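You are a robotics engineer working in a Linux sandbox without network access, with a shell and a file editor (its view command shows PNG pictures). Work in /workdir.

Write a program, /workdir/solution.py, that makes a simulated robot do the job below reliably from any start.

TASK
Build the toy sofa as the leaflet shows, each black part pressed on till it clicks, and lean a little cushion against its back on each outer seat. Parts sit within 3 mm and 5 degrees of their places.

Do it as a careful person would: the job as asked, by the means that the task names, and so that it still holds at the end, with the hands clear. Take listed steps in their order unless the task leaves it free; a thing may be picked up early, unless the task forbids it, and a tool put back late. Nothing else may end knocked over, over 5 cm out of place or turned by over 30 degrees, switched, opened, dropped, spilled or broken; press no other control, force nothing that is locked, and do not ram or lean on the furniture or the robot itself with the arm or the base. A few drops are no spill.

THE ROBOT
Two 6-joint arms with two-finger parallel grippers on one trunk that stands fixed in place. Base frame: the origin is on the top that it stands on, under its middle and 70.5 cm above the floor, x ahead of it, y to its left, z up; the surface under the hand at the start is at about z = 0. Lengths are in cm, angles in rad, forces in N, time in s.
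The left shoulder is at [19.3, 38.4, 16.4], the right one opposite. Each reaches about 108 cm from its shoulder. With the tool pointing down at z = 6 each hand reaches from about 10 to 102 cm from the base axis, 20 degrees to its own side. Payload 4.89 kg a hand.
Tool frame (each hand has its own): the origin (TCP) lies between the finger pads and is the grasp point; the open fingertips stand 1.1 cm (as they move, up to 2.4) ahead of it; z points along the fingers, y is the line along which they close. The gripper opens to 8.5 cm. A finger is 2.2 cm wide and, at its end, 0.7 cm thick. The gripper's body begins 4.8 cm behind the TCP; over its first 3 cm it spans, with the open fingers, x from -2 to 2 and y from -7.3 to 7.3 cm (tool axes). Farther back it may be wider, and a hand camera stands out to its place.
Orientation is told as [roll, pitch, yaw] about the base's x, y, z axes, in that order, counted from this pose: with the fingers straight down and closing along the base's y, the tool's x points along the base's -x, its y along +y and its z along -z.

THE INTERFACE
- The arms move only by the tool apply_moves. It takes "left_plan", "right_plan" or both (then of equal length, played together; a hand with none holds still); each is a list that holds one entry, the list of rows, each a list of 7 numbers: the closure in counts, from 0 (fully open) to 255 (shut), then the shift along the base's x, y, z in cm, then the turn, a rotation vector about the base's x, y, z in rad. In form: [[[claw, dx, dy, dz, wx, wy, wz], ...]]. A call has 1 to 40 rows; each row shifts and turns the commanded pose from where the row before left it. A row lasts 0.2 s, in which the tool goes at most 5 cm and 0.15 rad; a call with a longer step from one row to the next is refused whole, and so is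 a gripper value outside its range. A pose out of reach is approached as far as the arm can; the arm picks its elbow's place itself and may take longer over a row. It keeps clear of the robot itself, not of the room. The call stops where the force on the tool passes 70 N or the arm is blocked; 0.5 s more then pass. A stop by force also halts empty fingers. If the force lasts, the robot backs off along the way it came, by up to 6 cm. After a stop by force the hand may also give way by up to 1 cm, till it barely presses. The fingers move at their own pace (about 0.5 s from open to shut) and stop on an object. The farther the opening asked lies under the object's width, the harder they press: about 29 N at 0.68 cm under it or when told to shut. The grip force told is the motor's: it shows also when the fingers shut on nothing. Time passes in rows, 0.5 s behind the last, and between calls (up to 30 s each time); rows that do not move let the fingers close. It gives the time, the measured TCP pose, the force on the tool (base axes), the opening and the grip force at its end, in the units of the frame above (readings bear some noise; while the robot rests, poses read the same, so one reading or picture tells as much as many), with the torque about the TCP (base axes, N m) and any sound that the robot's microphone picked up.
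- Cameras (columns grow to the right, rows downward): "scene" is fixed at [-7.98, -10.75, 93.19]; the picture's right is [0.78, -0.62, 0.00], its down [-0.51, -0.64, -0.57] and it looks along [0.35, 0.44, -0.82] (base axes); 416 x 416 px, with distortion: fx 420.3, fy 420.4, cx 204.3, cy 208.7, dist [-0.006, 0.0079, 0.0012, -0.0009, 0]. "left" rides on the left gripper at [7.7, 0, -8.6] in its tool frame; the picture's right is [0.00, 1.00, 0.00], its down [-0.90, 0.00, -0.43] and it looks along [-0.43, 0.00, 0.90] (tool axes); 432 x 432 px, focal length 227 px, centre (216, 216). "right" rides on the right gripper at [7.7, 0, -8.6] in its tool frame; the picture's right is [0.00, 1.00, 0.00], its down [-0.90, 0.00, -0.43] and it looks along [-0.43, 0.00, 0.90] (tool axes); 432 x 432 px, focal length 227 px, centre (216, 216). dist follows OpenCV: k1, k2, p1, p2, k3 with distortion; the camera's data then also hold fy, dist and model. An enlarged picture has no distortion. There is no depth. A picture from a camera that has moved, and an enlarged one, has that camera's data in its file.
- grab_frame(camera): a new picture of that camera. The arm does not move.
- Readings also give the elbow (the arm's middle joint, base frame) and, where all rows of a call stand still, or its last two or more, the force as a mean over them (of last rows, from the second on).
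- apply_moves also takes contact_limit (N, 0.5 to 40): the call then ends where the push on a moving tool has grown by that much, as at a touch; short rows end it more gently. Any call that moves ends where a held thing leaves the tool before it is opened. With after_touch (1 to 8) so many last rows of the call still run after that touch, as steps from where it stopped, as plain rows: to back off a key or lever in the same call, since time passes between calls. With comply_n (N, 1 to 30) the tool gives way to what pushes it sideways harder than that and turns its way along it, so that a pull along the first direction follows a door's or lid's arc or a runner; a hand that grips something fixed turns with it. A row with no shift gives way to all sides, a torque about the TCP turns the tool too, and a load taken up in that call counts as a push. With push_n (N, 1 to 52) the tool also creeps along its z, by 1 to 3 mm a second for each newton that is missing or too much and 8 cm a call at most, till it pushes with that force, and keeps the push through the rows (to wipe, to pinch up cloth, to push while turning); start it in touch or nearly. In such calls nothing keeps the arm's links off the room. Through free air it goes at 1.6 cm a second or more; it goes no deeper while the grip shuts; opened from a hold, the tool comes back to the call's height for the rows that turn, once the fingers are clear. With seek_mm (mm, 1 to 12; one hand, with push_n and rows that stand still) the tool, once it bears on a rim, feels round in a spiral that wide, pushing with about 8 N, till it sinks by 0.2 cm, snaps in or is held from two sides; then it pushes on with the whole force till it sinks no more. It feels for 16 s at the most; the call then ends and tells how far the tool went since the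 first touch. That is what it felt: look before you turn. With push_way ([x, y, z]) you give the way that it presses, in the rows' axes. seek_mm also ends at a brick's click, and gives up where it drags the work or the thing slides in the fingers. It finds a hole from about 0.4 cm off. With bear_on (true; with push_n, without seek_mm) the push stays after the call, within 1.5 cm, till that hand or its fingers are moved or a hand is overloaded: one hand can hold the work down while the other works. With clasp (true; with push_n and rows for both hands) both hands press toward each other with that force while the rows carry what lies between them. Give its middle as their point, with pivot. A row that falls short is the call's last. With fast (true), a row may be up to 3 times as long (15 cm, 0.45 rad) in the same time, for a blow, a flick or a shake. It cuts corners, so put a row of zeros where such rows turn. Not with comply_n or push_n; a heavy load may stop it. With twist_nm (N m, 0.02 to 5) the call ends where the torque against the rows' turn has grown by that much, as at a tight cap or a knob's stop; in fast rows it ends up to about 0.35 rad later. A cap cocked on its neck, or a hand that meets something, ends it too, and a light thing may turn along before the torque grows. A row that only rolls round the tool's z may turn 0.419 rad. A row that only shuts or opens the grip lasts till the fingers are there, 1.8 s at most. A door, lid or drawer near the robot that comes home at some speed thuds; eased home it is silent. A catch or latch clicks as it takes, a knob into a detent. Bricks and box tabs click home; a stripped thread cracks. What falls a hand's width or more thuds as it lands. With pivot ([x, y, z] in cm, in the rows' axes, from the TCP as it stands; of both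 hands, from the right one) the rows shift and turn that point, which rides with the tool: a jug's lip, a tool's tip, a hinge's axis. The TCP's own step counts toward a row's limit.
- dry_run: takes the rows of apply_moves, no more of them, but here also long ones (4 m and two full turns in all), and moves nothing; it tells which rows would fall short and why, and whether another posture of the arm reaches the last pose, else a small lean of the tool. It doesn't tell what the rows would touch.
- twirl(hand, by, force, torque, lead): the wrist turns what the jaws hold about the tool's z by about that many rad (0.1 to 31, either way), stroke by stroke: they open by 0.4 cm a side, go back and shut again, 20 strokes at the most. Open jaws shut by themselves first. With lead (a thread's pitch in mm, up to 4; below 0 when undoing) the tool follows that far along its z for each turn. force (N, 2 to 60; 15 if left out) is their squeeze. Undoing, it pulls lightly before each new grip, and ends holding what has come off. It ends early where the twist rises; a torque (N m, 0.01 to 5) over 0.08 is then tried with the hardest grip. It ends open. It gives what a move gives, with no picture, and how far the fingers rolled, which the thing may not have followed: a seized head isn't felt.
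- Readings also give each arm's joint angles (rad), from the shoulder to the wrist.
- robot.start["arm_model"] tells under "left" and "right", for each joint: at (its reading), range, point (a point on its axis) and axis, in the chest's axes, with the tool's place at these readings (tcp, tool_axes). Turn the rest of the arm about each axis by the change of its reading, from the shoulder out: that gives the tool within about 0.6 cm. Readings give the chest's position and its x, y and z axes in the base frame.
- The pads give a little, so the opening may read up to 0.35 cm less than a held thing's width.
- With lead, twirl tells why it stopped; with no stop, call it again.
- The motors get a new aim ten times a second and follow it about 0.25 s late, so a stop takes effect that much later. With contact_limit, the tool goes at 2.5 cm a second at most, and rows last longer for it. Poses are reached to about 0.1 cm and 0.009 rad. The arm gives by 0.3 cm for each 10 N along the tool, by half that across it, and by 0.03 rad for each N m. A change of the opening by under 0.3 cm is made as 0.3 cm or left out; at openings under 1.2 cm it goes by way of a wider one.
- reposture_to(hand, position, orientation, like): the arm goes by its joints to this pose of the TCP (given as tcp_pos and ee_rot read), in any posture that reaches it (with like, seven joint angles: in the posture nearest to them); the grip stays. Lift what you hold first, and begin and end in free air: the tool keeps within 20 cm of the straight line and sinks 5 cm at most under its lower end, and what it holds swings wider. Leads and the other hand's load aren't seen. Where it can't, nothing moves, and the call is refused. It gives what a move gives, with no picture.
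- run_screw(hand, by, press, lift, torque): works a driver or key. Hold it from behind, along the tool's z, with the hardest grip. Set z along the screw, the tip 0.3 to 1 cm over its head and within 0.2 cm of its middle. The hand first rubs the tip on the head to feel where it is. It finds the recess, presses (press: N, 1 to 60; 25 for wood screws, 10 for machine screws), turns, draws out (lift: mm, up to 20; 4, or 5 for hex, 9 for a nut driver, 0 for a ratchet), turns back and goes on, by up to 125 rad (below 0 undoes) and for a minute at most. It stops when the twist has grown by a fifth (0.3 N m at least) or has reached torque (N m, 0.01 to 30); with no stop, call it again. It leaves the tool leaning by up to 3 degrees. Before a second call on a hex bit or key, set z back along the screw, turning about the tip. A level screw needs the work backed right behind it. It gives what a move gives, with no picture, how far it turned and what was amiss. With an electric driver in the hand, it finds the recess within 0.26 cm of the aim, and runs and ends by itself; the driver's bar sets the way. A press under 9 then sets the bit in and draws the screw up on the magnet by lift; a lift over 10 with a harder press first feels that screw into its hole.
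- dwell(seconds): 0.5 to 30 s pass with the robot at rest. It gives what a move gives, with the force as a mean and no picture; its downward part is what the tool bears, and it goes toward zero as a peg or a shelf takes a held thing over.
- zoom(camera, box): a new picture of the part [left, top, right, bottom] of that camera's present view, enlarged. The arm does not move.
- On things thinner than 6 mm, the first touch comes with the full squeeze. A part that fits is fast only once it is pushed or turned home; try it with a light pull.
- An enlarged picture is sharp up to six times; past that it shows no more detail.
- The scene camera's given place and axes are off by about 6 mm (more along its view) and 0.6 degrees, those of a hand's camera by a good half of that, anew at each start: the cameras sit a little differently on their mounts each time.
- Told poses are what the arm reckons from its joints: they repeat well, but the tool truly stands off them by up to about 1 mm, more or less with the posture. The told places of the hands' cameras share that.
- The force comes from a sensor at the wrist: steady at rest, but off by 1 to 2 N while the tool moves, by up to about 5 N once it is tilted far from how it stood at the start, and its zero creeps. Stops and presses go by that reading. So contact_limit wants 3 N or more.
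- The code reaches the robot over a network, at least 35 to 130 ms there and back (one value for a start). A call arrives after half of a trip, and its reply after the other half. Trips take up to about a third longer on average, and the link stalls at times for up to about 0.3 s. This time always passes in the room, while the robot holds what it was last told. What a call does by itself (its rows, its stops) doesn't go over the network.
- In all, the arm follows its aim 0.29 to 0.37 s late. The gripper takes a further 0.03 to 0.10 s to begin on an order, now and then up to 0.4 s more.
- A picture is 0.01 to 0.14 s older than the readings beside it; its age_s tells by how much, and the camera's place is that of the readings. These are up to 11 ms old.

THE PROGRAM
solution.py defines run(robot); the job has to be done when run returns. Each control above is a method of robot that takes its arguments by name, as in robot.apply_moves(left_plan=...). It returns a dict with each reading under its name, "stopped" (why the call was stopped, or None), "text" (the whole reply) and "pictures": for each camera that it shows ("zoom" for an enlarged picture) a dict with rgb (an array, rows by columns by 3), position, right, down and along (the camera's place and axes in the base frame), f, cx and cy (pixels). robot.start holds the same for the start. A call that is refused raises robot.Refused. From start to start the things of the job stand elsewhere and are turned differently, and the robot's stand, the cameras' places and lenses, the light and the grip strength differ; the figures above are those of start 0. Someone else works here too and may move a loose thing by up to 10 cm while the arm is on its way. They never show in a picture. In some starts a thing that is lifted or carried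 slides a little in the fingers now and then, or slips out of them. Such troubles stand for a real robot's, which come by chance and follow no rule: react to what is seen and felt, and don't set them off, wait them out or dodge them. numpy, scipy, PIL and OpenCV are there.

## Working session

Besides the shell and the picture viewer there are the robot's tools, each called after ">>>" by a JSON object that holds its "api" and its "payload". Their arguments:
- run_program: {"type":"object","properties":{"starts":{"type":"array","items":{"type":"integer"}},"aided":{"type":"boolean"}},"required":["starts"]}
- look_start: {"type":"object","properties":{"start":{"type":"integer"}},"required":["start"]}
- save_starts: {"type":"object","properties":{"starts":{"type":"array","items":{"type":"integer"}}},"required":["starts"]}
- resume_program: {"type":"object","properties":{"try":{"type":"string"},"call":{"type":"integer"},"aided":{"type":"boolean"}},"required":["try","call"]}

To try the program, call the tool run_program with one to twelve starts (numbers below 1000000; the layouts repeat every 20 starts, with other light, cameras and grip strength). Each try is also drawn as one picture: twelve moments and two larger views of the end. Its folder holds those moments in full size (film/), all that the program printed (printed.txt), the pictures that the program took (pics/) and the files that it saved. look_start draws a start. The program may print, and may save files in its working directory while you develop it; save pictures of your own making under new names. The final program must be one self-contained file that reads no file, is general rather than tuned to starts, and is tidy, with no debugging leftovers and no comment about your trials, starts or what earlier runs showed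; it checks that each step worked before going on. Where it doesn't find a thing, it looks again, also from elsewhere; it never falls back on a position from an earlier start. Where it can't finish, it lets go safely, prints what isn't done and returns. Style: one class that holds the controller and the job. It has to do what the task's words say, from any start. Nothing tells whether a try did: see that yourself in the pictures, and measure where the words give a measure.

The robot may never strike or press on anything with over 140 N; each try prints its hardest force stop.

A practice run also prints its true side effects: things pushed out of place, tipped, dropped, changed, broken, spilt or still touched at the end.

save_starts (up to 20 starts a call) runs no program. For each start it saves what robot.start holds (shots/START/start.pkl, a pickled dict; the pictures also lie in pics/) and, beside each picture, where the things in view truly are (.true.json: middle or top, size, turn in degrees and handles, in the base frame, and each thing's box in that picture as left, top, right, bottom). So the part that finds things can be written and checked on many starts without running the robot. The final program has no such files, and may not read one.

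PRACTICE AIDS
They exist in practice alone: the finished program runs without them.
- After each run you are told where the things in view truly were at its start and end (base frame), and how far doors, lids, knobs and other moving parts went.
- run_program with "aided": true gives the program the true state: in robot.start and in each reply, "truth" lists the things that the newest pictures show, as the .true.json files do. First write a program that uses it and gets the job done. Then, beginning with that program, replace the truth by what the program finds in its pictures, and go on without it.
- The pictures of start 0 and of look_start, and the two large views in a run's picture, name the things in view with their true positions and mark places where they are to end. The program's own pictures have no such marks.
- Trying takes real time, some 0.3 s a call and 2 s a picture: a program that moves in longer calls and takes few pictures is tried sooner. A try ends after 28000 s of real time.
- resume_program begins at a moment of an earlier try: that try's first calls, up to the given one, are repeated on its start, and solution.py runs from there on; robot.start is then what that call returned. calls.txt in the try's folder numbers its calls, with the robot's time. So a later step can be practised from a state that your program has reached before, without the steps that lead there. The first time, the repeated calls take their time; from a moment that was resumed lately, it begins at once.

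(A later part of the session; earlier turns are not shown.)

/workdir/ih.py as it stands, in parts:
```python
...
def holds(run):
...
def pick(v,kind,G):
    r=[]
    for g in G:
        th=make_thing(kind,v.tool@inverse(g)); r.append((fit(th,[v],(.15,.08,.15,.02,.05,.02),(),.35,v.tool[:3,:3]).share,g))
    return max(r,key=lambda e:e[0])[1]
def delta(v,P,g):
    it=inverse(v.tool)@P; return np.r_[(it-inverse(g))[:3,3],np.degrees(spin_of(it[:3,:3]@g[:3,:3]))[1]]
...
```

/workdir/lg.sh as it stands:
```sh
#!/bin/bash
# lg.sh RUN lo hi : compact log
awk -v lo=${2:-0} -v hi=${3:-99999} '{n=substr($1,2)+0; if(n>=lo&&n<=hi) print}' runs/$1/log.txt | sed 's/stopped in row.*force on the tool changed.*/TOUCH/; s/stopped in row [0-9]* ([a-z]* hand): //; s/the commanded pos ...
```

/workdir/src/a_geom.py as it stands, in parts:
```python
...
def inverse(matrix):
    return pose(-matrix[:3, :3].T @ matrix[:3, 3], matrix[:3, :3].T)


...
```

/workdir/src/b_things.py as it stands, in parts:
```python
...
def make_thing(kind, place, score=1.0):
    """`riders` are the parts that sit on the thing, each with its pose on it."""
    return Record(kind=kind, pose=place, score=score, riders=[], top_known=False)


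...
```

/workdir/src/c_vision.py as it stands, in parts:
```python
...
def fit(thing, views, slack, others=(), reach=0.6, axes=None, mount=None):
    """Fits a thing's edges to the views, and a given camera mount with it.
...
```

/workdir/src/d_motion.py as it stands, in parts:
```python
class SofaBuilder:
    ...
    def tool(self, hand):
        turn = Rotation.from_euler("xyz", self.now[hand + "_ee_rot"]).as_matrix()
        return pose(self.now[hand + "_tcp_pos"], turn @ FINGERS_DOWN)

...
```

```bash
cd /workdir && python3 ih.py "ar cu ba he" 014_start0 014_start1 014_start2 014_start3 2>&1 | cut -c1-150
```

```text
-- 014_start0 arm [0.93 0.   0.  ] [-1.  0. -0.]
144 | 1.00 x-0.04 z 0.05 r  1.5 | 0.55 x-0.08 z 0.08 r  2.1 | 0.94 x-0.03 z 0.05 r  1.1 | 0.93 x-0.11 z 0.15 r  0.1 
-- 014_start0 arm [-1.04  0.    1.81] [ 0.5   0.   -0.87]
187 | 0.89 x 0.11 z 0.02 r  1.9 | 0.85 x 0.13 z-0.12 r  8.3 | 0.89 x 0.11 z 0.02 r  1.9 | 0.85 x 0.13 z-0.12 r  8.4 
190 | 0.90 x 0.16 z-0.03 r  4.1 | 0.94 x 0.06 z 0.16 r  8.9 | 0.90 x 0.16 z-0.03 r  4.1 | 0.94 x 0.05 z 0.16 r  8.9 
-- 014_start0 arm [ 1.58 -0.42  0.  ] [-0.97  0.26  0.  ]
219 | 1.00 x-0.12 z 0.03 r  0.3 | 1.00 x-0.20 z 0.12 r -0.7 | 1.00 x-0.12 z 0.03 r  0.3 | 1.00 x-0.20 z 0.12 r -0.7 
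-- 014_start0 arm [-1.04  0.    1.81] [ 0.5   0.   -0.87]
244 | 0.94 x-0.02 z-0.02 r  1.8 | 1.00 x-0.19 z 0.27 r  6.9 | 0.94 x-0.02 z-0.02 r  1.8 | 1.00 x-0.19 z 0.27 r  6.9 
247 | 0.86 x 0.02 z-0.07 r  3.4 | 0.94 x-0.17 z 0.28 r 11.3 | 0.86 x 0.02 z-0.07 r  3.4 | 0.94 x-0.17 z 0.28 r 11.3 
255 | 1.00 x-0.06 z 0.01 r -0.3 | 0.98 x-0.21 z 0.19 r  9.0 | 0.83 x-0.06 z 0.01 r -0.3 | 0.98 x-0.21 z 0.20 r  9.0 
258 | 0.85 x 0.04 z-0.08 r  3.8 | 0.98 x-0.16 z 0.29 r 12.8 | 0.85 x 0.04 z-0.08 r  3.8 | 0.96 x-0.15 z 0.26 r 12.3 
266 | 1.00 x-0.04 z-0.00 r  0.6 | 0.96 x-0.20 z 0.20 r 10.7 | 0.81 x-0.04 z-0.00 r  0.6 | 0.96 x-0.20 z 0.20 r 10.7 
269 | 1.00 x 0.03 z 0.03 r  0.5 | 0.98 x-0.09 z 0.13 r 11.5 | 0.84 x 0.03 z 0.01 r  0.3 | 0.98 x-0.09 z 0.13 r 11.5 
277 | 1.00 x-0.04 z-0.03 r  1.2 | 0.96 x-0.16 z 0.08 r 13.5 | 1.00 x-0.04 z-0.03 r  1.2 | 0.96 x-0.16 z 0.08 r 13.5 
-- 014_start0 arm [-1.04  0.    1.81] [ 0.5   0.   -0.87]
303 | 0.94 x 0.02 z 0.01 r  1.8 | 1.00 x-0.16 z 0.31 r  7.2 | 0.94 x 0.01 z 0.01 r  1.8 | 0.98 x-0.16 z 0.32 r  7.3 
306 | 0.88 x 0.06 z-0.01 r  2.7 | 0.96 x-0.13 z 0.32 r  9.8 | 0.88 x 0.06 z-0.01 r  2.7 | 0.96 x-0.13 z 0.33 r  9.9 
-- 014_start0 back [-0.    0.    2.07] [ 0.  0. -1.]
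334 | 0.88 x-0.04 z 0.00 r -0.4 | 0.91 x-0.14 z 0.07 r -0.5 
337 | 0.88 x-0.04 z 0.00 r -0.8 | 0.88 x-0.25 z 0.12 r -1.6 
-- 014_start0 head roll [-0.48  0.    1.79] [ 0.26  0.   -0.97]
365 | 0.90 x-0.02 z 0.00 r  0.4 | 0.90 x-0.03 z 0.01 r  0.3 
368 | 0.95 x 0.00 z 0.03 r  0.5 | 0.95 x-0.02 z 0.07 r  0.5 
-- 014_start0 cushion [-0.    1.22  2.62] [ 0.   -0.26 -0.97]
390 | 0.97 x 0.06 z 0.05 r -0.7 | 0.97 x 0.04 z 0.09 r -0.6 
393 | 0.97 x 0.03 z 0.03 r -0.6 | 0.97 x 0.04 z 0.02 r -0.7 
-- 014_start0 cushion [ 0.   -1.22  2.62] [ 0.    0.26 -0.97]
418 | 0.93 x 0.08 z 0.10 r -0.3 | 1.00 x-0.10 z 0.35 r  1.5 
421 | 0.87 x 0.12 z 0.10 r  0.3 | 0.97 x-0.03 z 0.30 r  1.9 
-- 014_start1 arm [-1.34  0.    0.  ] [ 1. -0.  0.]
144 | 0.99 x-0.00 z 0.07 r  1.4 | 0.99 x-0.05 z 0.15 r  0.6 | 0.99 x-0.00 z 0.07 r  1.4 | 0.99 x-0.05 z 0.15 r  0.6 
-- 014_start1 arm [-1.08  0.    1.08] [ 0.71  0.   -0.71]
165 | 1.00 x-0.07 z 0.04 r -0.7 | 1.00 x-0.18 z 0.12 r -2.6 | 1.00 x-0.07 z 0.04 r -0.9 | 1.00 x-0.17 z 0.16 r -1.4 
168 | 1.00 x-0.12 z 0.01 r  0.1 | 1.00 x-0.25 z 0.09 r -2.1 | 1.00 x-0.12 z 0.01 r -0.0 | 1.00 x-0.23 z 0.16 r -0.4 
-- 014_start1 arm [-0.    0.    1.23] [ 0.  0. -1.]
188 | 0.98 x 0.05 z 0.06 r -0.8 | 0.76 x 0.44 z 0.38 r -6.6 | 0.99 x 0.04 z 0.06 r -0.6 | 0.98 x-0.02 z 0.14 r -0.2 
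191 | 0.98 x 0.04 z 0.04 r -0.4 | 0.98 x-0.02 z 0.11 r  0.2 | 0.98 x 0.04 z 0.04 r -0.4 | 0.98 x 0.02 z 0.06 r -0.3 
-- 014_start1 back [-0.    0.    2.07] [ 0.  0. -1.]
211 | 0.88 x 0.01 z 0.04 r -0.5 | 0.89 x-0.10 z 0.14 r -0.4 
214 | 0.84 x-0.01 z 0.05 r -0.6 | 0.89 x-0.19 z 0.21 r -0.5 
-- 014_start1 head roll [-0.    0.    1.67] [ 0.  0. -1.]
240 | 0.50 x-0.04 z-0.02 r  0.4 | 0.53 x-0.09 z 0.01 r  0.9 
243 | 0.56 x-0.05 z-0.03 r  0.4 | 0.51 x-0.14 z-0.00 r  2.7 
-- 014_start1 cushion [-0.    1.22  2.62] [ 0.   -0.26 -0.97]
263 | 0.94 x-0.01 z 0.01 r -0.4 | 0.82 x 0.10 z 0.07 r -8.1 
266 | 0.97 x-0.01 z 0.00 r -0.3 | 0.81 x 0.09 z 0.07 r -8.1 
-- 014_start1 cushion [ 0.   -1.22  2.62] [ 0.    0.26 -0.97]
293 | 0.87 x 0.02 z 0.03 r -0.5 | 0.83 x-0.03 z 0.09 r -0.1 
296 | 1.00 x 0.02 z 0.04 r  0.0 | 1.00 x-0.05 z 0.14 r  0.8 
-- 014_start2 arm [-2.34  0.    0.  ] [ 1. -0.  0.]
231 | 1.00 x 0.10 z 0.09 r  0.2 | 0.85 x-0.06 z 0.08 r  4.0 | 1.00 x 0.10 z 0.09 r  0.2 | 0.85 x-0.06 z 0.08 r  4.0 
-- 014_start2 arm [-1.08  0.    1.08] [ 0.71  0.   -0.71]
281 | 1.00 x 0.08 z 0.07 r -1.4 | 1.00 x 0.06 z 0.09 r -1.6 | 1.00 x 0.08 z 0.08 r -1.2 | 1.00 x 0.08 z 0.13 r -0.5 
284 | 1.00 x 0.09 z 0.08 r -1.6 | 1.00 x 0.07 z 0.08 r -2.2 | 1.00 x 0.09 z 0.08 r -1.6 | 1.00 x 0.07 z 0.10 r -1.5 
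-- 014_start2 arm [-1.34  0.    0.  ] [ 1. -0.  0.]
330 | 0.86 x 0.12 z 0.06 r -0.0 | 0.86 x 0.20 z-0.02 r  0.3 | 0.86 x 0.12 z 0.06 r -0.0 | 0.86 x 0.20 z-0.02 r  0.3 
-- 014_start2 arm [-0.98  0.    0.69] [ 0.5   0.   -0.87]
356 | 0.95 x 0.12 z-0.04 r  2.8 | 1.00 x 0.04 z 0.16 r  0.5 | 0.95 x 0.12 z-0.04 r  2.8 | 1.00 x 0.04 z 0.16 r  0.5 
359 | 0.94 x 0.11 z 0.04 r  1.0 | 1.00 x 0.01 z 0.19 r  4.4 | 0.94 x 0.11 z 0.04 r  1.0 | 1.00 x 0.01 z 0.19 r  4.4 
-- 014_start2 back [-0.    0.    2.07] [ 0.  0. -1.]
385 | 0.85 x 0.03 z 0.04 r -0.0 | 0.83 x 0.04 z 0.05 r -0.6 
388 | 0.80 x 0.02 z 0.05 r -1.1 | 0.83 x 0.01 z 0.10 r -1.5 
-- 014_start2 head roll [-0.    0.    1.67] [ 0.  0. -1.]
414 | 0.68 x 0.06 z 0.06 r  0.6 | 0.64 x 0.07 z 0.03 r  2.5 
417 | 0.69 x 0.06 z 0.06 r  0.8 | 0.65 x 0.06 z 0.04 r  2.7 
-- 014_start2 cushion [-0.    1.22  2.62] [ 0.   -0.26 -0.97]
439 | 0.94 x 0.22 z 0.15 r -1.6 | 0.79 x 0.23 z 0.36 r -9.3 
442 | 0.91 x 0.20 z 0.13 r -1.6 | 0.79 x 0.21 z 0.35 r -9.3 
-- 014_start2 cushion [ 0.   -1.22  2.62] [ 0.    0.26 -0.97]
469 | 0.90 x-0.03 z-0.02 r -0.2 | 0.90 x-0.05 z 0.00 r -0.0 
472 | 1.00 x 0.00 z 0.01 r  0.4 | 1.00 x-0.04 z 0.06 r  0.9 
-- 014_start3 arm [-1.34  0.    0.  ] [ 1. -0.  0.]
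161 | 0.99 x-0.08 z 0.02 r  1.2 | 0.48 x-0.16 z-0.25 r  9.0 | 0.99 x-0.08 z 0.02 r  1.2 | 0.48 x-0.16 z-0.25 r  9.0 
-- 014_start3 arm [-0.98  0.    0.69] [ 0.5   0.   -0.87]
182 | 0.98 x-0.03 z-0.09 r  2.1 | 0.98 x-0.09 z 0.01 r  4.8 | 0.98 x-0.03 z-0.09 r  2.1 | 0.98 x-0.09 z 0.01 r  4.8 
185 | 0.93 x-0.08 z-0.03 r -0.5 | 0.91 x-0.20 z 0.14 r  1.9 | 0.93 x-0.08 z-0.03 r -0.5 | 0.91 x-0.20 z 0.14 r  1.9 
-- 014_start3 arm [ 1.34 -0.    0.  ] [-1.  0.  0.]
207 | 0.99 x-0.04 z 0.08 r  1.8 | 0.99 x-0.14 z 0.21 r  0.8 | 0.99 x-0.04 z 0.08 r  1.8 | 0.99 x-0.14 z 0.21 r  0.8 
-- 014_start3 arm [-1.36 -0.    1.36] [ 0.71  0.   -0.71]
233 | 1.00 x-0.02 z 0.04 r -0.7 | 1.00 x-0.09 z 0.12 r -1.1 | 1.00 x-0.03 z 0.04 r -1.0 | 1.00 x-0.08 z 0.09 r -1.3 
236 | 0.71 x-0.03 z-0.00 r  0.2 | 0.97 x-0.72 z 0.17 r-11.6 | 0.79 x-0.03 z-0.01 r  0.1 | 0.79 x-0.07 z 0.00 r -0.7 
-- 014_start3 back [-0.    0.    2.07] [ 0.  0. -1.]
256 | 0.87 x 0.00 z 0.05 r -1.2 | 0.89 x-0.07 z 0.12 r -1.4 
259 | 0.71 x 0.01 z 0.05 r -1.3 | 0.82 x-0.20 z 0.19 r -2.2 
-- 014_start3 head roll [-0.    0.    1.67] [ 0.  0. -1.]
285 | 0.55 x-0.05 z-0.04 r -0.1 | 0.50 x-0.09 z-0.03 r  0.4 
288 | 0.46 x-0.04 z-0.03 r  0.1 | 0.32 x-0.08 z-0.26 r -6.1 
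-- 014_start3 cushion [-0.    1.22  2.62] [ 0.   -0.26 -0.97]
308 | 0.97 x 0.05 z 0.04 r -0.6 | 0.97 x 0.03 z 0.08 r -0.5 
311 | 0.97 x 0.05 z 0.04 r  0.2 | 0.75 x 0.11 z 0.20 r -6.2 
-- 014_start3 cushion [ 0.   -1.22  2.62] [ 0.    0.26 -0.97]
347 | 0.63 x 0.07 z 0.07 r  0.3 | 0.70 x-0.01 z 0.28 r -0.7 
350 | 0.87 x 0.08 z 0.04 r  0.6 | 0.90 x 0.11 z 0.07 r -0.9 
```

```bash
cd /workdir && python3 ih.py "se" 014_start0 014_start1 014_start2 014_start3 2>&1 | cut -c1-150; ./lg.sh 014_start3 225 250; ./lg.sh 014_start2 60 230 150
```

```text
-- 014_start0 seat [ 0.   -0.5   1.26] [ 0. -0. -1.]
67 | 0.99 x-0.05 z 0.01 r  0.3 | 0.98 x-0.10 z 0.08 r -0.6 | 0.82 x-0.03 z 0.02 r -0.6 | 0.82 x-0.09 z 0.10 r -1.2 
70 | 1.00 x-0.03 z 0.06 r  0.6 | 0.99 x-0.06 z 0.10 r  0.1 | 0.87 x 0.00 z 0.06 r -0.5 | 0.88 x-0.04 z 0.11 r -0.8 
-- 014_start0 seat [0.5  0.   1.26] [ 0.  0. -1.]
90 | 0.97 x-0.10 z 0.03 r  0.9 | 0.99 x-0.16 z 0.11 r  0.1 | 0.89 x-0.05 z 0.02 r -0.1 | 0.93 x-0.15 z 0.13 r -0.9 
93 | 0.97 x-0.09 z 0.02 r  0.8 | 1.00 x-0.15 z 0.10 r  0.2 | 0.93 x-0.05 z 0.01 r -0.2 | 1.00 x-0.13 z 0.11 r -0.9 
-- 014_start0 seat [-0.    0.    1.26] [ 0.  0. -1.]
117 | 1.00 x-0.03 z 0.02 r  0.6 | 0.99 x-0.07 z 0.07 r  0.1 | 0.98 x 0.00 z 0.02 r -0.4 | 0.98 x-0.04 z 0.07 r -0.8 
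120 | 0.93 x-0.03 z-0.03 r -0.5 | 0.96 x-0.06 z 0.01 r -1.4 | 0.94 x-0.03 z-0.01 r -1.4 | 0.93 x-0.07 z 0.04 r -1.9 
-- 014_start1 seat [0.   0.5  1.26] [ 0. -0. -1.]
69 | 0.83 x 0.05 z 0.09 r  1.0 | 0.96 x-0.16 z 0.40 r -3.3 | 0.88 x 0.08 z 0.06 r  0.6 | 0.73 x 0.00 z 0.18 r -0.8 
72 | 0.26 x 0.08 z 0.07 r -0.0 | 0.62 x 0.10 z 0.21 r  4.9 | 0.80 x 0.16 z 0.19 r  3.0 | 0.83 x 0.16 z 0.20 r  3.3 
-- 014_start1 seat [0.5  0.   1.26] [ 0.  0. -1.]
94 | 0.54 x-0.16 z-0.15 r -1.4 | 0.38 x-0.68 z-0.17 r 12.2 | 0.48 x-0.18 z-0.15 r -1.2 | 0.95 x-0.93 z 0.17 r  2.9 
97 | 0.50 x-0.18 z-0.17 r -1.6 | 0.41 x-0.81 z-0.16 r  8.2 | 0.48 x-0.20 z-0.17 r -1.2 | 0.92 x-0.93 z 0.14 r  3.0 
-- 014_start1 seat [-0.    0.    1.26] [ 0.  0. -1.]
117 | 0.92 x-0.05 z 0.03 r  1.8 | 0.96 x-0.05 z-0.00 r  2.9 | 0.82 x-0.00 z 0.02 r  0.5 | 0.85 x-0.09 z 0.13 r -0.2 
120 | 0.55 x-0.09 z-0.04 r  0.1 | 0.56 x-0.16 z 0.06 r -1.3 | 0.74 x-0.05 z 0.01 r -0.1 | 0.86 x-0.26 z 0.26 r -2.0 
-- 014_start2 seat [-0.5   0.    1.26] [ 0.  0. -1.]
86 | 0.73 x 0.01 z 0.08 r  1.2 | 0.85 x-0.08 z 0.32 r  5.2 | 0.68 x 0.07 z 0.07 r -0.8 | 0.74 x-0.04 z 0.42 r  0.9 
89 | 0.80 x 0.00 z 0.08 r  1.3 | 0.83 x-0.09 z 0.33 r  5.2 | 0.75 x 0.07 z 0.07 r -0.7 | 0.93 x-0.14 z 0.34 r -2.8 
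-- 014_start2 seat [ 0.   -0.5   1.26] [ 0. -0. -1.]
111 | 0.64 x-0.05 z-0.00 r  1.2 | 0.45 x-0.05 z-0.01 r  4.0 | 0.75 x 0.01 z 0.02 r  1.5 | 0.70 x 0.02 z-0.01 r  1.5 
114 | 0.60 x-0.05 z-0.01 r  1.2 | 0.46 x-0.05 z 0.01 r  3.7 | 0.78 x 0.01 z 0.01 r  1.5 | 0.96 x-0.12 z 0.01 r -1.6 
-- 014_start2 seat [-0.    0.    1.26] [ 0.  0. -1.]
145 | 0.72 x 0.02 z 0.08 r  1.0 | 0.64 x-0.29 z 0.27 r  3.6 | 0.68 x-0.06 z 0.04 r  2.4 | 0.91 x-0.33 z 0.38 r  1.3 
148 | 0.57 x-0.16 z-0.04 r  1.1 | 0.55 x-0.26 z 0.19 r  4.2 | 0.63 x-0.12 z 0.05 r  1.9 | 0.81 x-0.34 z 0.31 r  0.5 
157 | 0.83 x-0.22 z-0.21 r -1.5 | 0.98 x-0.24 z-0.33 r -8.3 | 0.53 x-0.09 z-0.05 r -0.1 | 0.94 x-0.32 z-0.12 r-14.6 
160 | 0.62 x-0.05 z-0.06 r -0.4 | 0.86 x-0.24 z-0.27 r -1.0 | 0.56 x 0.04 z-0.02 r -1.9 | 0.71 x 0.13 z-0.43 r -6.0 
169 | 0.37 x-0.01 z-0.01 r -0.0 | 0.99 x-0.32 z-0.64 r -1.5 | 0.63 x-0.07 z-0.04 r  0.5 | 0.96 x-0.47 z-0.44 r-16.5 
172 | 0.54 x 0.01 z-0.01 r -0.1 | 0.42 x-0.33 z-0.46 r -0.3 | 0.50 x-0.05 z-0.04 r  0.8 | 0.67 x-0.11 z-0.45 r -7.0 
181 | 0.59 x 0.00 z-0.00 r -0.0 | 0.75 x-0.41 z-0.78 r -4.3 | 0.49 x-0.08 z-0.04 r  1.8 | 0.62 x-0.38 z-0.59 r-11.7 
-- 014_start2 seat [-0.    0.    1.26] [ 0.  0. -1.]
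200 | 1.00 x 0.01 z-0.00 r -0.2 | 1.00 x 0.01 z 0.00 r -0.4 | 0.98 x 0.03 z-0.00 r -0.9 | 0.98 x 0.03 z-0.00 r -0.9 
203 | 0.97 x 0.02 z 0.01 r  0.0 | 0.65 x-0.01 z-0.05 r -2.9 | 0.91 x 0.04 z 0.00 r -0.7 | 0.89 x 0.05 z-0.01 r -0.8 
-- 014_start3 seat [0.   0.5  1.26] [ 0. -0. -1.]
65 | 1.00 x-0.02 z-0.01 r  0.5 | 1.00 x 0.01 z-0.06 r  1.3 | 0.92 x 0.01 z-0.02 r -0.2 | 0.92 x 0.04 z-0.05 r -0.0 
68 | 1.00 x-0.03 z-0.02 r  0.6 | 1.00 x-0.00 z-0.07 r  1.5 | 0.92 x-0.01 z-0.02 r -0.1 | 0.92 x 0.01 z-0.04 r  0.0 
-- 014_start3 seat [ 0.   -0.5   1.26] [ 0. -0. -1.]
90 | 0.98 x 0.18 z 0.09 r -0.5 | 1.00 x 0.28 z-0.03 r  0.6 | 0.84 x 0.19 z 0.09 r -1.0 | 0.91 x 0.33 z-0.06 r -0.0 
93 | 0.99 x 0.22 z 0.11 r -0.2 | 1.00 x 0.29 z 0.03 r  0.4 | 0.86 x 0.23 z 0.12 r -0.9 | 0.95 x 0.29 z 0.06 r -0.5 
-- 014_start3 seat [-0.    0.    1.26] [ 0.  0. -1.]
131 | 0.86 x-0.06 z-0.01 r  1.3 | 0.79 x-0.07 z-0.06 r  1.6 | 0.67 x-0.05 z-0.02 r  0.3 | 0.71 x-0.08 z 0.00 r -0.1 
134 | 0.74 x-0.12 z-0.08 r -0.5 | 0.72 x-0.27 z 0.12 r -3.3 | 0.82 x-0.10 z-0.09 r -1.4 | 0.78 x-0.13 z-0.11 r -2.6 
[225 409s] hover 35.4 0.938 [ 0.04 0.06 -0.01] 0.061
[228 414s] gripped 6.59 22.4 [0.6, 1.4, 1.5] [ 0.03 -0.01 0.02]
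[232 425s] check frame 267.0 0.93 [ 0.19 -0.03 -0. ] 0.02 [0.02 0.03 0. ]
[233 425s] in hand 35.0 [1.0, 1.0] [-0.03 -0. 0.03] [ 0.13 -0.5 -0.2 ] [0.09 0.12 0.04] 6.59
[236 428s] in hand 27.0 [1.0, 1.0] [-0.04 -0. -0.02] [ 0.11 0.51 -0.22] [0.1 0.12 0.04] 6.59
[237 428s] check frame 206.2 0.98 [-0.01 0.02 -0. ] 0.107 [0.02 0.04 0. ]
[239 432s] lowered [0.07 0.03 0.85] [0.8, 1.1, 1.5] TOUCH
[240 435s] > it sank and bears again, or is held from two sides; snap
[240 435s] seek [ 0.04 0.06 -0.33] [' [-0.01, 0.04, -1.19]']
[242 438s] ===== back
[245 442s] stock [29.01 31.04] ba2(29.2,31.0,3.8)1.00 cu2(43.3,-17.9,2.8)0.96 he2(21.4,26.5,1.7)0.91 cu2(52.0,-4.1,2.8)0.61
[245 442s] inspected back [29.19 30.98 3.8 ] top [-0. 0. 1.] x [-0.05 -1. 0. ] proof 0.0 score 0.996
[247 447s] plan right cost 1.727 width 2.2 grasp [-0. 0. 2.07] [ 0. 0. -1.] tilts 0.0 0.0 to [34.31 -0.16 5.7 ]
[248 447s] hover 96.2 0.9 [-0. -0.01 -0.01] 0.056
[61 152s] plan right cost 2.378 width 5.6 grasp [0.5 0. 1.26] [ 0. 0. -1.] tilts 0.0 0.0 to [23.94 4.13 3.4 ]
[62 152s] hover 68.0 1.0 [-0.07 0.13 -0.03] 0.266
[65 158s] gripped 5.59 28.9 [0.0, -0.7, 1.5] [ 0.07 0.04 -0.06]
[68 162s] > the held thing left the tool; e measured one None
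[68 162s] MISHAP the right hand was stopped on its way: the held thing left the tool; e measured one 
[69 164s] ===== left seat
[69 164s] search for ['seat'] [ 38. -15.69 2. ]
[72 167s] stock [ 38. -15.69] ba2(28.3,28.9,3.8)0.93 cu2(42.5,-18.6,2.8)0.99 se2(37.6,-21.1,1.5)0.95 se2(19.1,-21.1,1.5)0.91 he2(22.9,28.0,1.7)0.92 se
[75 172s] stock [ 37.64 -21.08] ba2(28.3,28.9,3.8)0.93 cu2(42.3,-18.4,2.8)0.98 se2(19.1,-21.1,1.5)0.91 he2(22.9,28.0,1.7)0.92 se2(37.6,-21.0,1.5)0.86 
[75 172s] inspected seat [ 37.59 -20.96 1.49] top [ 0. -0. 1.] x [-0.98 -0.19 0. ] proof 0.759 score 0.86
[77 174s] plan right cost 2.305 width 5.6 grasp [-0.5 0. 1.26] [ 0. 0. -1.] tilts 0.0 0.0 to [23.94 4.13 3.4 ]
[78 174s] hover 69.0 1.0 [-0.07 0.07 -0.04] 0.491
[81 180s] gripped 5.59 28.8 [0.8, 0.2, 1.1] [-0.07 0.02 0.1 ]
[85 186s] check frame 218.0 0.89 [ 0. 0.06 -0. ] 0.363 [0.03 0.02 0. ]
[86 186s] in hand 28.4 [0.75, 0.37] [0.01 0.04 0.04] [ 0.06 0.82 -0.07] [0.08 0.11 0.03] 5.59
[89 188s] in hand 31.4 [0.94, 0.61] [-0.02 0.04 0.02] [-0.09 0.05 -0.16] [0.07 0.1 0.03] 5.59
[90 188s] check frame 139.0 0.99 [-0.06 0.02 -0. ] 0.008 [0.03 0.02 0. ]
[92 192s] lowered [-0.01 0.04 1.03] [0.1, -0.4, 0.8] TOUCH
[93 196s] > it sank and bears again, or is held from two sides; snap
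[93 196s] seek [-0.08 -0.06 0.01] [' [-0.06, -0.06, -1.02]']
[95 200s] ===== right seat
[98 203s] stock [ 19.1 -21.09] ba2(28.3,28.9,3.8)0.93 cu2(42.3,-18.4,2.8)0.98 se2(19.0,-21.0,1.5)0.96 he2(22.9,28.0,1.7)0.92 se2(27.9,-18.7,1.5)0.85 a
[98 203s] inspected seat [ 19.01 -21.03 1.49] top [0. 0. 1.] x [-0.87 -0.49 0. ] proof 0.737 score 0.959
[102 214s] plan left cost 2.366 width 5.6 grasp [ 0. -0.5 1.26] [ 0. -0. -1.] tilts 0.0 0.0 to [35.22 1.79 3.4 ]
[103 214s] hover 54.8 0.996 [-0.02 0.04 -0.02] 0.066
[106 220s] gripped 5.59 27.9 [-0.2, 0.7, 1.6] [-0.04 0.04 0.02]
[110 225s] check frame 271.0 0.94 [-0.06 -0.1 -0. ] 0.214 [0.02 0.02 0. ]
[111 225s] in hand 14.2 [0.58, 0.44] [-0.03 -0.04 -0.01] [-0.05 0.85 0.16] [0.08 0.1 0.04] 5.59
[114 228s] in hand 12.6 [0.63, 0.46] [ 0.01 -0. 0. ] [-0.02 0.73 -0.01] [0.08 0.1 0.04] 5.59
[115 228s] check frame 115.4 0.93 [ 0.04 0.1 -0. ] 0.008 [0.04 0.03 0. ]
[117 232s] lowered [ 0.05 -0.02 0.89] [0.3, 0.6, 0.4] TOUCH
[118 236s] > it sank and bears again, or is held from two sides; snap
[118 236s] seek [-0.04 0.01 -0.05] [' [-0.09, 0.03, -0.92]']
[120 240s] ===== middle seat
[125 246s] stock [ 27.91 -18.69] ba2(28.3,28.9,3.8)0.93 cu2(42.3,-18.4,2.8)0.98 he2(22.9,28.0,1.7)0.92 ar0(20.7,40.7,1.6)0.83 ar0(20.0,20.8,1.6)0.81 c
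[125 246s] search for ['seat'] [ 29. -18.61 2. ]
[128 250s] stock [ 29. -18.61] ba2(28.3,28.9,3.8)0.93 cu2(42.4,-18.6,2.8)0.97 he2(22.9,28.0,1.7)0.92 se2(27.8,-18.6,1.5)0.85 ar0(20.7,40.7,1.6)0.83 ar
[131 254s] stock [ 27.85 -18.65] ba2(28.3,28.9,3.8)0.93 cu2(42.4,-18.6,2.8)0.97 he2(22.9,28.0,1.7)0.92 ar0(20.7,40.7,1.6)0.83 ar0(20.0,20.8,1.6)0.81 c
[134 257s] inspected seat [ 27.82 -18.02 1.5 ] top [-0. 0. 1.] x [1. 0.07 0. ] proof 0.648 score 0.63
[136 262s] plan left cost 1.846 width 5.6 grasp [0. 0. 1.26] [ 0. -0. -1.] tilts 0.0 0.0 to [29.53 2.98 3.4 ]
[137 262s] hover 69.0 0.812 [-0.05 -0.19 -0.03] 0.492
[140 268s] gripped 5.59 28.7 [-0.2, 0.3, 0.5] [-0.02 -0.03 -0. ]
[144 274s] check frame 326.0 0.95 [-0.07 -0.11 -0. ] 0.034 [0.02 0.02 0. ]
[145 274s] in hand 25.4 [0.68, 0.55] [0.03 0.04 0.07] [-0.11 0.65 -0.22] [0.11 0.11 0.05] 5.59
[148 277s] in hand 9.8 [0.41, 0.49] [-0.31 -0.04 0.13] [-0.01 3.53 0.12] [0.18 0.24 0.07] 5.59
[149 277s] check frame 172.0 0.91 [ 0.01 0.01 -0.01] 0.023 [0.02 0.03 0. ]
[151 281s] lowered [ 0.11 -0.01 1.05] [0.5, 0.1, 1.0] TOUCH
[152 298s] seek [-0.43 0.06 0.82] [' [-0.54, 0.1, -0.23]']
[156 303s] check frame 326.0 0.77 [-0.32 -0.13 0. ] 0.324 [0.03 0.02 0. ]
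[157 303s] in hand 25.4 [0.59, 0.95] [-0.19 -0.04 -0.57] [-0.16 -5.61 0.31] [0.2 0.3 0.09] 5.59
[160 306s] in hand 16.4 [0.76, 0.75] [-0.02 -0.02 -0.01] [-0.02 -0.13 0.05] [0.08 0.1 0.04] 5.59
[161 306s] check frame 162.0 0.96 [-0.57 0.15 -0.01] 0.015 [0.02 0.03 0. ]
[163 310s] lowered [ 0.07 -0.05 1.29] [0.7, -0.5, -0.1] TOUCH
[164 327s] seek [0.4 0.39 1.01] [' [0.32, 0.45, -0.29]']
[168 332s] check frame 326.0 0.95 [-0.15 0.19 0. ] 0.767 [0.02 0.02 0. ]
[169 332s] in hand 22.4 [0.79, 0.99] [-0.15 0. -0.27] [ 0.01 -2.18 -0.04] [0.21 0.28 0.09] 5.59
[172 335s] in hand 17.4 [0.87, 0.86] [ 0.04 -0. 0.14] [-0.02 1.65 -0.06] [0.08 0.09 0.04] 5.59
[173 335s] check frame 158.0 0.96 [ 0.05 0.01 -0. ] 0.027 [0.02 0.03 0. ]
[175 339s] lowered [0.02 0. 1.23] [0.9, -0.1, 0.5] TOUCH
[176 356s] seek [-0.03 0.62 0.97] [' [-0.07, 0.61, -0.25]']
[177 358s] MISHAP the seat does not go onto its pegs 
[181 365s] in hand 29.4 [0.79, 0.75] [-0.1 0.01 -0.1 ] [ 0.18 -0.27 -0.28] [0.09 0.1 0.04] 5.59
[183 369s] lowered [ 0.01 -0.05 0.6 ] [-0.1, 0.5, 0.9] TOUCH
[186 376s] ===== middle seat
[189 378s] stock [ 27.78 -18.21] ba2(28.3,28.9,3.8)0.93 cu2(42.4,-18.6,2.8)0.97 he2(22.9,28.0,1.7)0.92 se2(27.7,-18.6,1.5)0.86 ar0(20.7,40.7,1.6)0.83 
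[189 378s] inspected seat [ 27.72 -18.55 1.49] top [-0. -0. 1.] x [-1. -0.07 -0. ] proof 0.704 score 0.856
[191 381s] plan left cost 1.794 width 5.6 grasp [0. 0. 1.26] [ 0. -0. -1.] tilts 0.0 0.0 to [28.49 3.09 3.4 ]
[192 381s] hover 70.0 0.929 [-0.03 0.08 -0.02] 0.903
[195 388s] gripped 5.59 29.0 [0.1, 0.6, 0.2] [-0.04 -0.05 -0.06]
[199 393s] check frame 319.0 0.94 [-0.42 0.47 -0. ] 0.02 [0.02 0.02 0. ]
[200 393s] in hand 28.6 [1.0, 1.0] [-0. -0.03 0.02] [-0. 0.54 -0.16] [0.07 0.09 0.03] 5.59
[203 396s] in hand 15.6 [0.78, 0.78] [ 0. -0.01 0.01] [ 0.03 -0.01 0.07] [0.07 0.1 0.03] 5.59
[204 396s] check frame 171.0 0.95 [-0.01 0.04 -0.01] 0.042 [0.02 0.03 0. ]
[206 400s] lowered [ 0.02 -0.01 0.82] [0.2, 0.1, 0.0] TOUCH
[207 404s] > it sank and bears again, or is held from two sides; snap
[207 404s] seek [-0.01 0.07 -0.11] [' [-0.04, 0.08, -0.92]']
[209 408s] ===== left arm
[212 412s] stock [20.72 40.74] ba2(28.3,28.9,3.8)0.93 cu2(42.4,-18.6,2.8)0.97 he2(22.9,28.0,1.7)0.92 ar0(20.7,40.7,1.6)0.88 ar0(20.0,20.8,1.6)0.81 cu2
[216 417s] dry left [23.97 35. 16.97] left hand would fall short: row 17, 18, 19, 20 (row 17: the arm would meet the robot's body; short by 0.3 cm and
[219 422s] inspected arm [20.66 40.73 1.6 ] top [-0.16 -0.99 -0. ] x [-0. 0. -1.] proof 0.0 score 0.883
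[223 439s] plan right cost 7.79 width 4.6 grasp [-2.34 0. -0. ] [ 1. -0. 0.] tilts 0.0 0.0 to [ 32.36 -22.39 1.6 ]
[224 439s] hover 71.0 0.986 [ 0.03 -0.23 -0.03] 0.381
[227 445s] gripped 4.59 28.4 [0.7, -0.2, 2.2] [-0.05 -0.04 0.05]
```

```bash
cd /workdir && cat > ih2.py <<'E'
exec(open('ih.py').read().split("if __name__")[0])
for run in sys.argv[2:]:
    last=None
    for v,kind,G,pc in holds(run):
        if kind.name[:2] not in sys.argv[1]: continue
        if pc!=last: g=pick(v,kind,G); last=pc
        s='%s %s %d '%(run[-2:],kind.name[:2],v.call); R=[]
        for sl,reach in (((.15,.08,.15,.01,.012,.01),.35),((.8,.08,.4,.01,.025,.01),1.0)):
            th=make_thing(kind,v.tool@inverse(g)); th.top_known=True
            r=fit(th,[v],sl,(),reach,v.tool[:3,:3]); d=delta(v,r.pose,g); s+='| %.2f x%5.2f z%5.2f r%5.1f '%(r.share,d[0],d[2],d[3]); R.append((r.share,d))
        w=R[1][0]>R[0][0]+.12; d=R[w][1]
        if np.abs(d[:3]).max()>.13 or abs(d[3])>1.5 or R[w][0]<.6: print(s,'<<' if w else '')
E
python3 ih2.py "se ar cu ba he" 014_start0 014_start1 014_start2 014_start3
```

```text
Traceback (most recent call last):
  File "/workdir/ih2.py", line 11, in <module>
    w=R[1][0]>R[0][0]+.12; d=R[w][1]
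                             ~^^^
TypeError: list indices must be integers or slices, not numpy.bool
```

```bash
cd /workdir && sed -i 's/w=R\[1\]\[0\]>R\[0\]\[0\]+.12/w=int(R[1][0]>R[0][0]+.12)/' ih2.py && python3 ih2.py "se ar cu ba he" 014_start0 014_start1 014_start2 014_start3
```

```text
t0 ar 190 | 0.64 x 0.19 z-0.02 r  0.3 | 0.64 x 0.21 z-0.06 r  0.8  
t0 ar 247 | 0.56 x 0.03 z-0.01 r  0.2 | 0.84 x 0.14 z-0.26 r  0.6  <<
t1 se 72 | 0.47 x 0.08 z 0.11 r -0.0 | 0.75 x 0.00 z 0.40 r  1.4  <<
t1 se 94 | 0.46 x-0.19 z-0.17 r -0.1 | 0.86 x-0.97 z 0.27 r  1.2  <<
t1 se 97 | 0.49 x-0.21 z-0.19 r -0.1 | 0.92 x-1.00 z 0.25 r  1.2  <<
t1 he 240 | 0.50 x-0.04 z-0.01 r  0.0 | 0.59 x-0.10 z 0.04 r  0.1  
t1 he 243 | 0.56 x-0.05 z-0.02 r  0.0 | 0.58 x-0.11 z 0.02 r  0.0  
t2 se 145 | 0.64 x 0.03 z 0.08 r  0.1 | 0.88 x-0.34 z 0.40 r  0.9  <<
t2 se 148 | 0.60 x-0.17 z 0.01 r  0.1 | 0.75 x-0.34 z 0.30 r  0.3  <<
t2 se 157 | 0.51 x-0.08 z-0.05 r -0.0 | 0.91 x-0.32 z-0.48 r -0.3  <<
t2 se 160 | 0.53 x 0.09 z 0.03 r -0.1 | 0.67 x-0.22 z-0.30 r -0.2  <<
t2 se 169 | 0.56 x-0.08 z-0.04 r  0.1 | 0.60 x-0.61 z-0.44 r -0.2  
t2 se 172 | 0.51 x-0.07 z-0.05 r  0.0 | 0.58 x-0.37 z-0.43 r -0.1  
t2 se 181 | 0.41 x-0.06 z-0.01 r  0.1 | 0.46 x-0.26 z 0.14 r  0.4  
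t2 ar 359 | 0.92 x 0.13 z 0.00 r  0.1 | 1.00 x 0.15 z-0.03 r  0.1  
t2 cu 439 | 0.91 x 0.19 z 0.17 r -0.3 | 0.94 x 0.14 z 0.29 r -0.7  
t2 cu 442 | 0.94 x 0.17 z 0.17 r -0.4 | 0.91 x 0.14 z 0.25 r -0.8  
t3 se 90 | 0.86 x 0.21 z 0.05 r -0.2 | 0.91 x 0.32 z-0.05 r -0.1  
t3 se 93 | 0.86 x 0.24 z 0.09 r -0.1 | 0.94 x 0.31 z 0.03 r -0.2  
t3 ar 182 | 1.00 x 0.00 z-0.15 r  0.2 | 1.00 x 0.05 z-0.20 r  0.2  
t3 ba 259 | 0.60 x 0.04 z 0.08 r -0.2 | 0.71 x-0.04 z 0.16 r -0.5  
t3 he 285 | 0.55 x-0.05 z-0.04 r -0.0 | 0.50 x-0.11 z-0.00 r  0.0  
t3 he 288 | 0.44 x-0.04 z-0.03 r  0.0 | 0.54 x-0.10 z 0.03 r  0.1  
```

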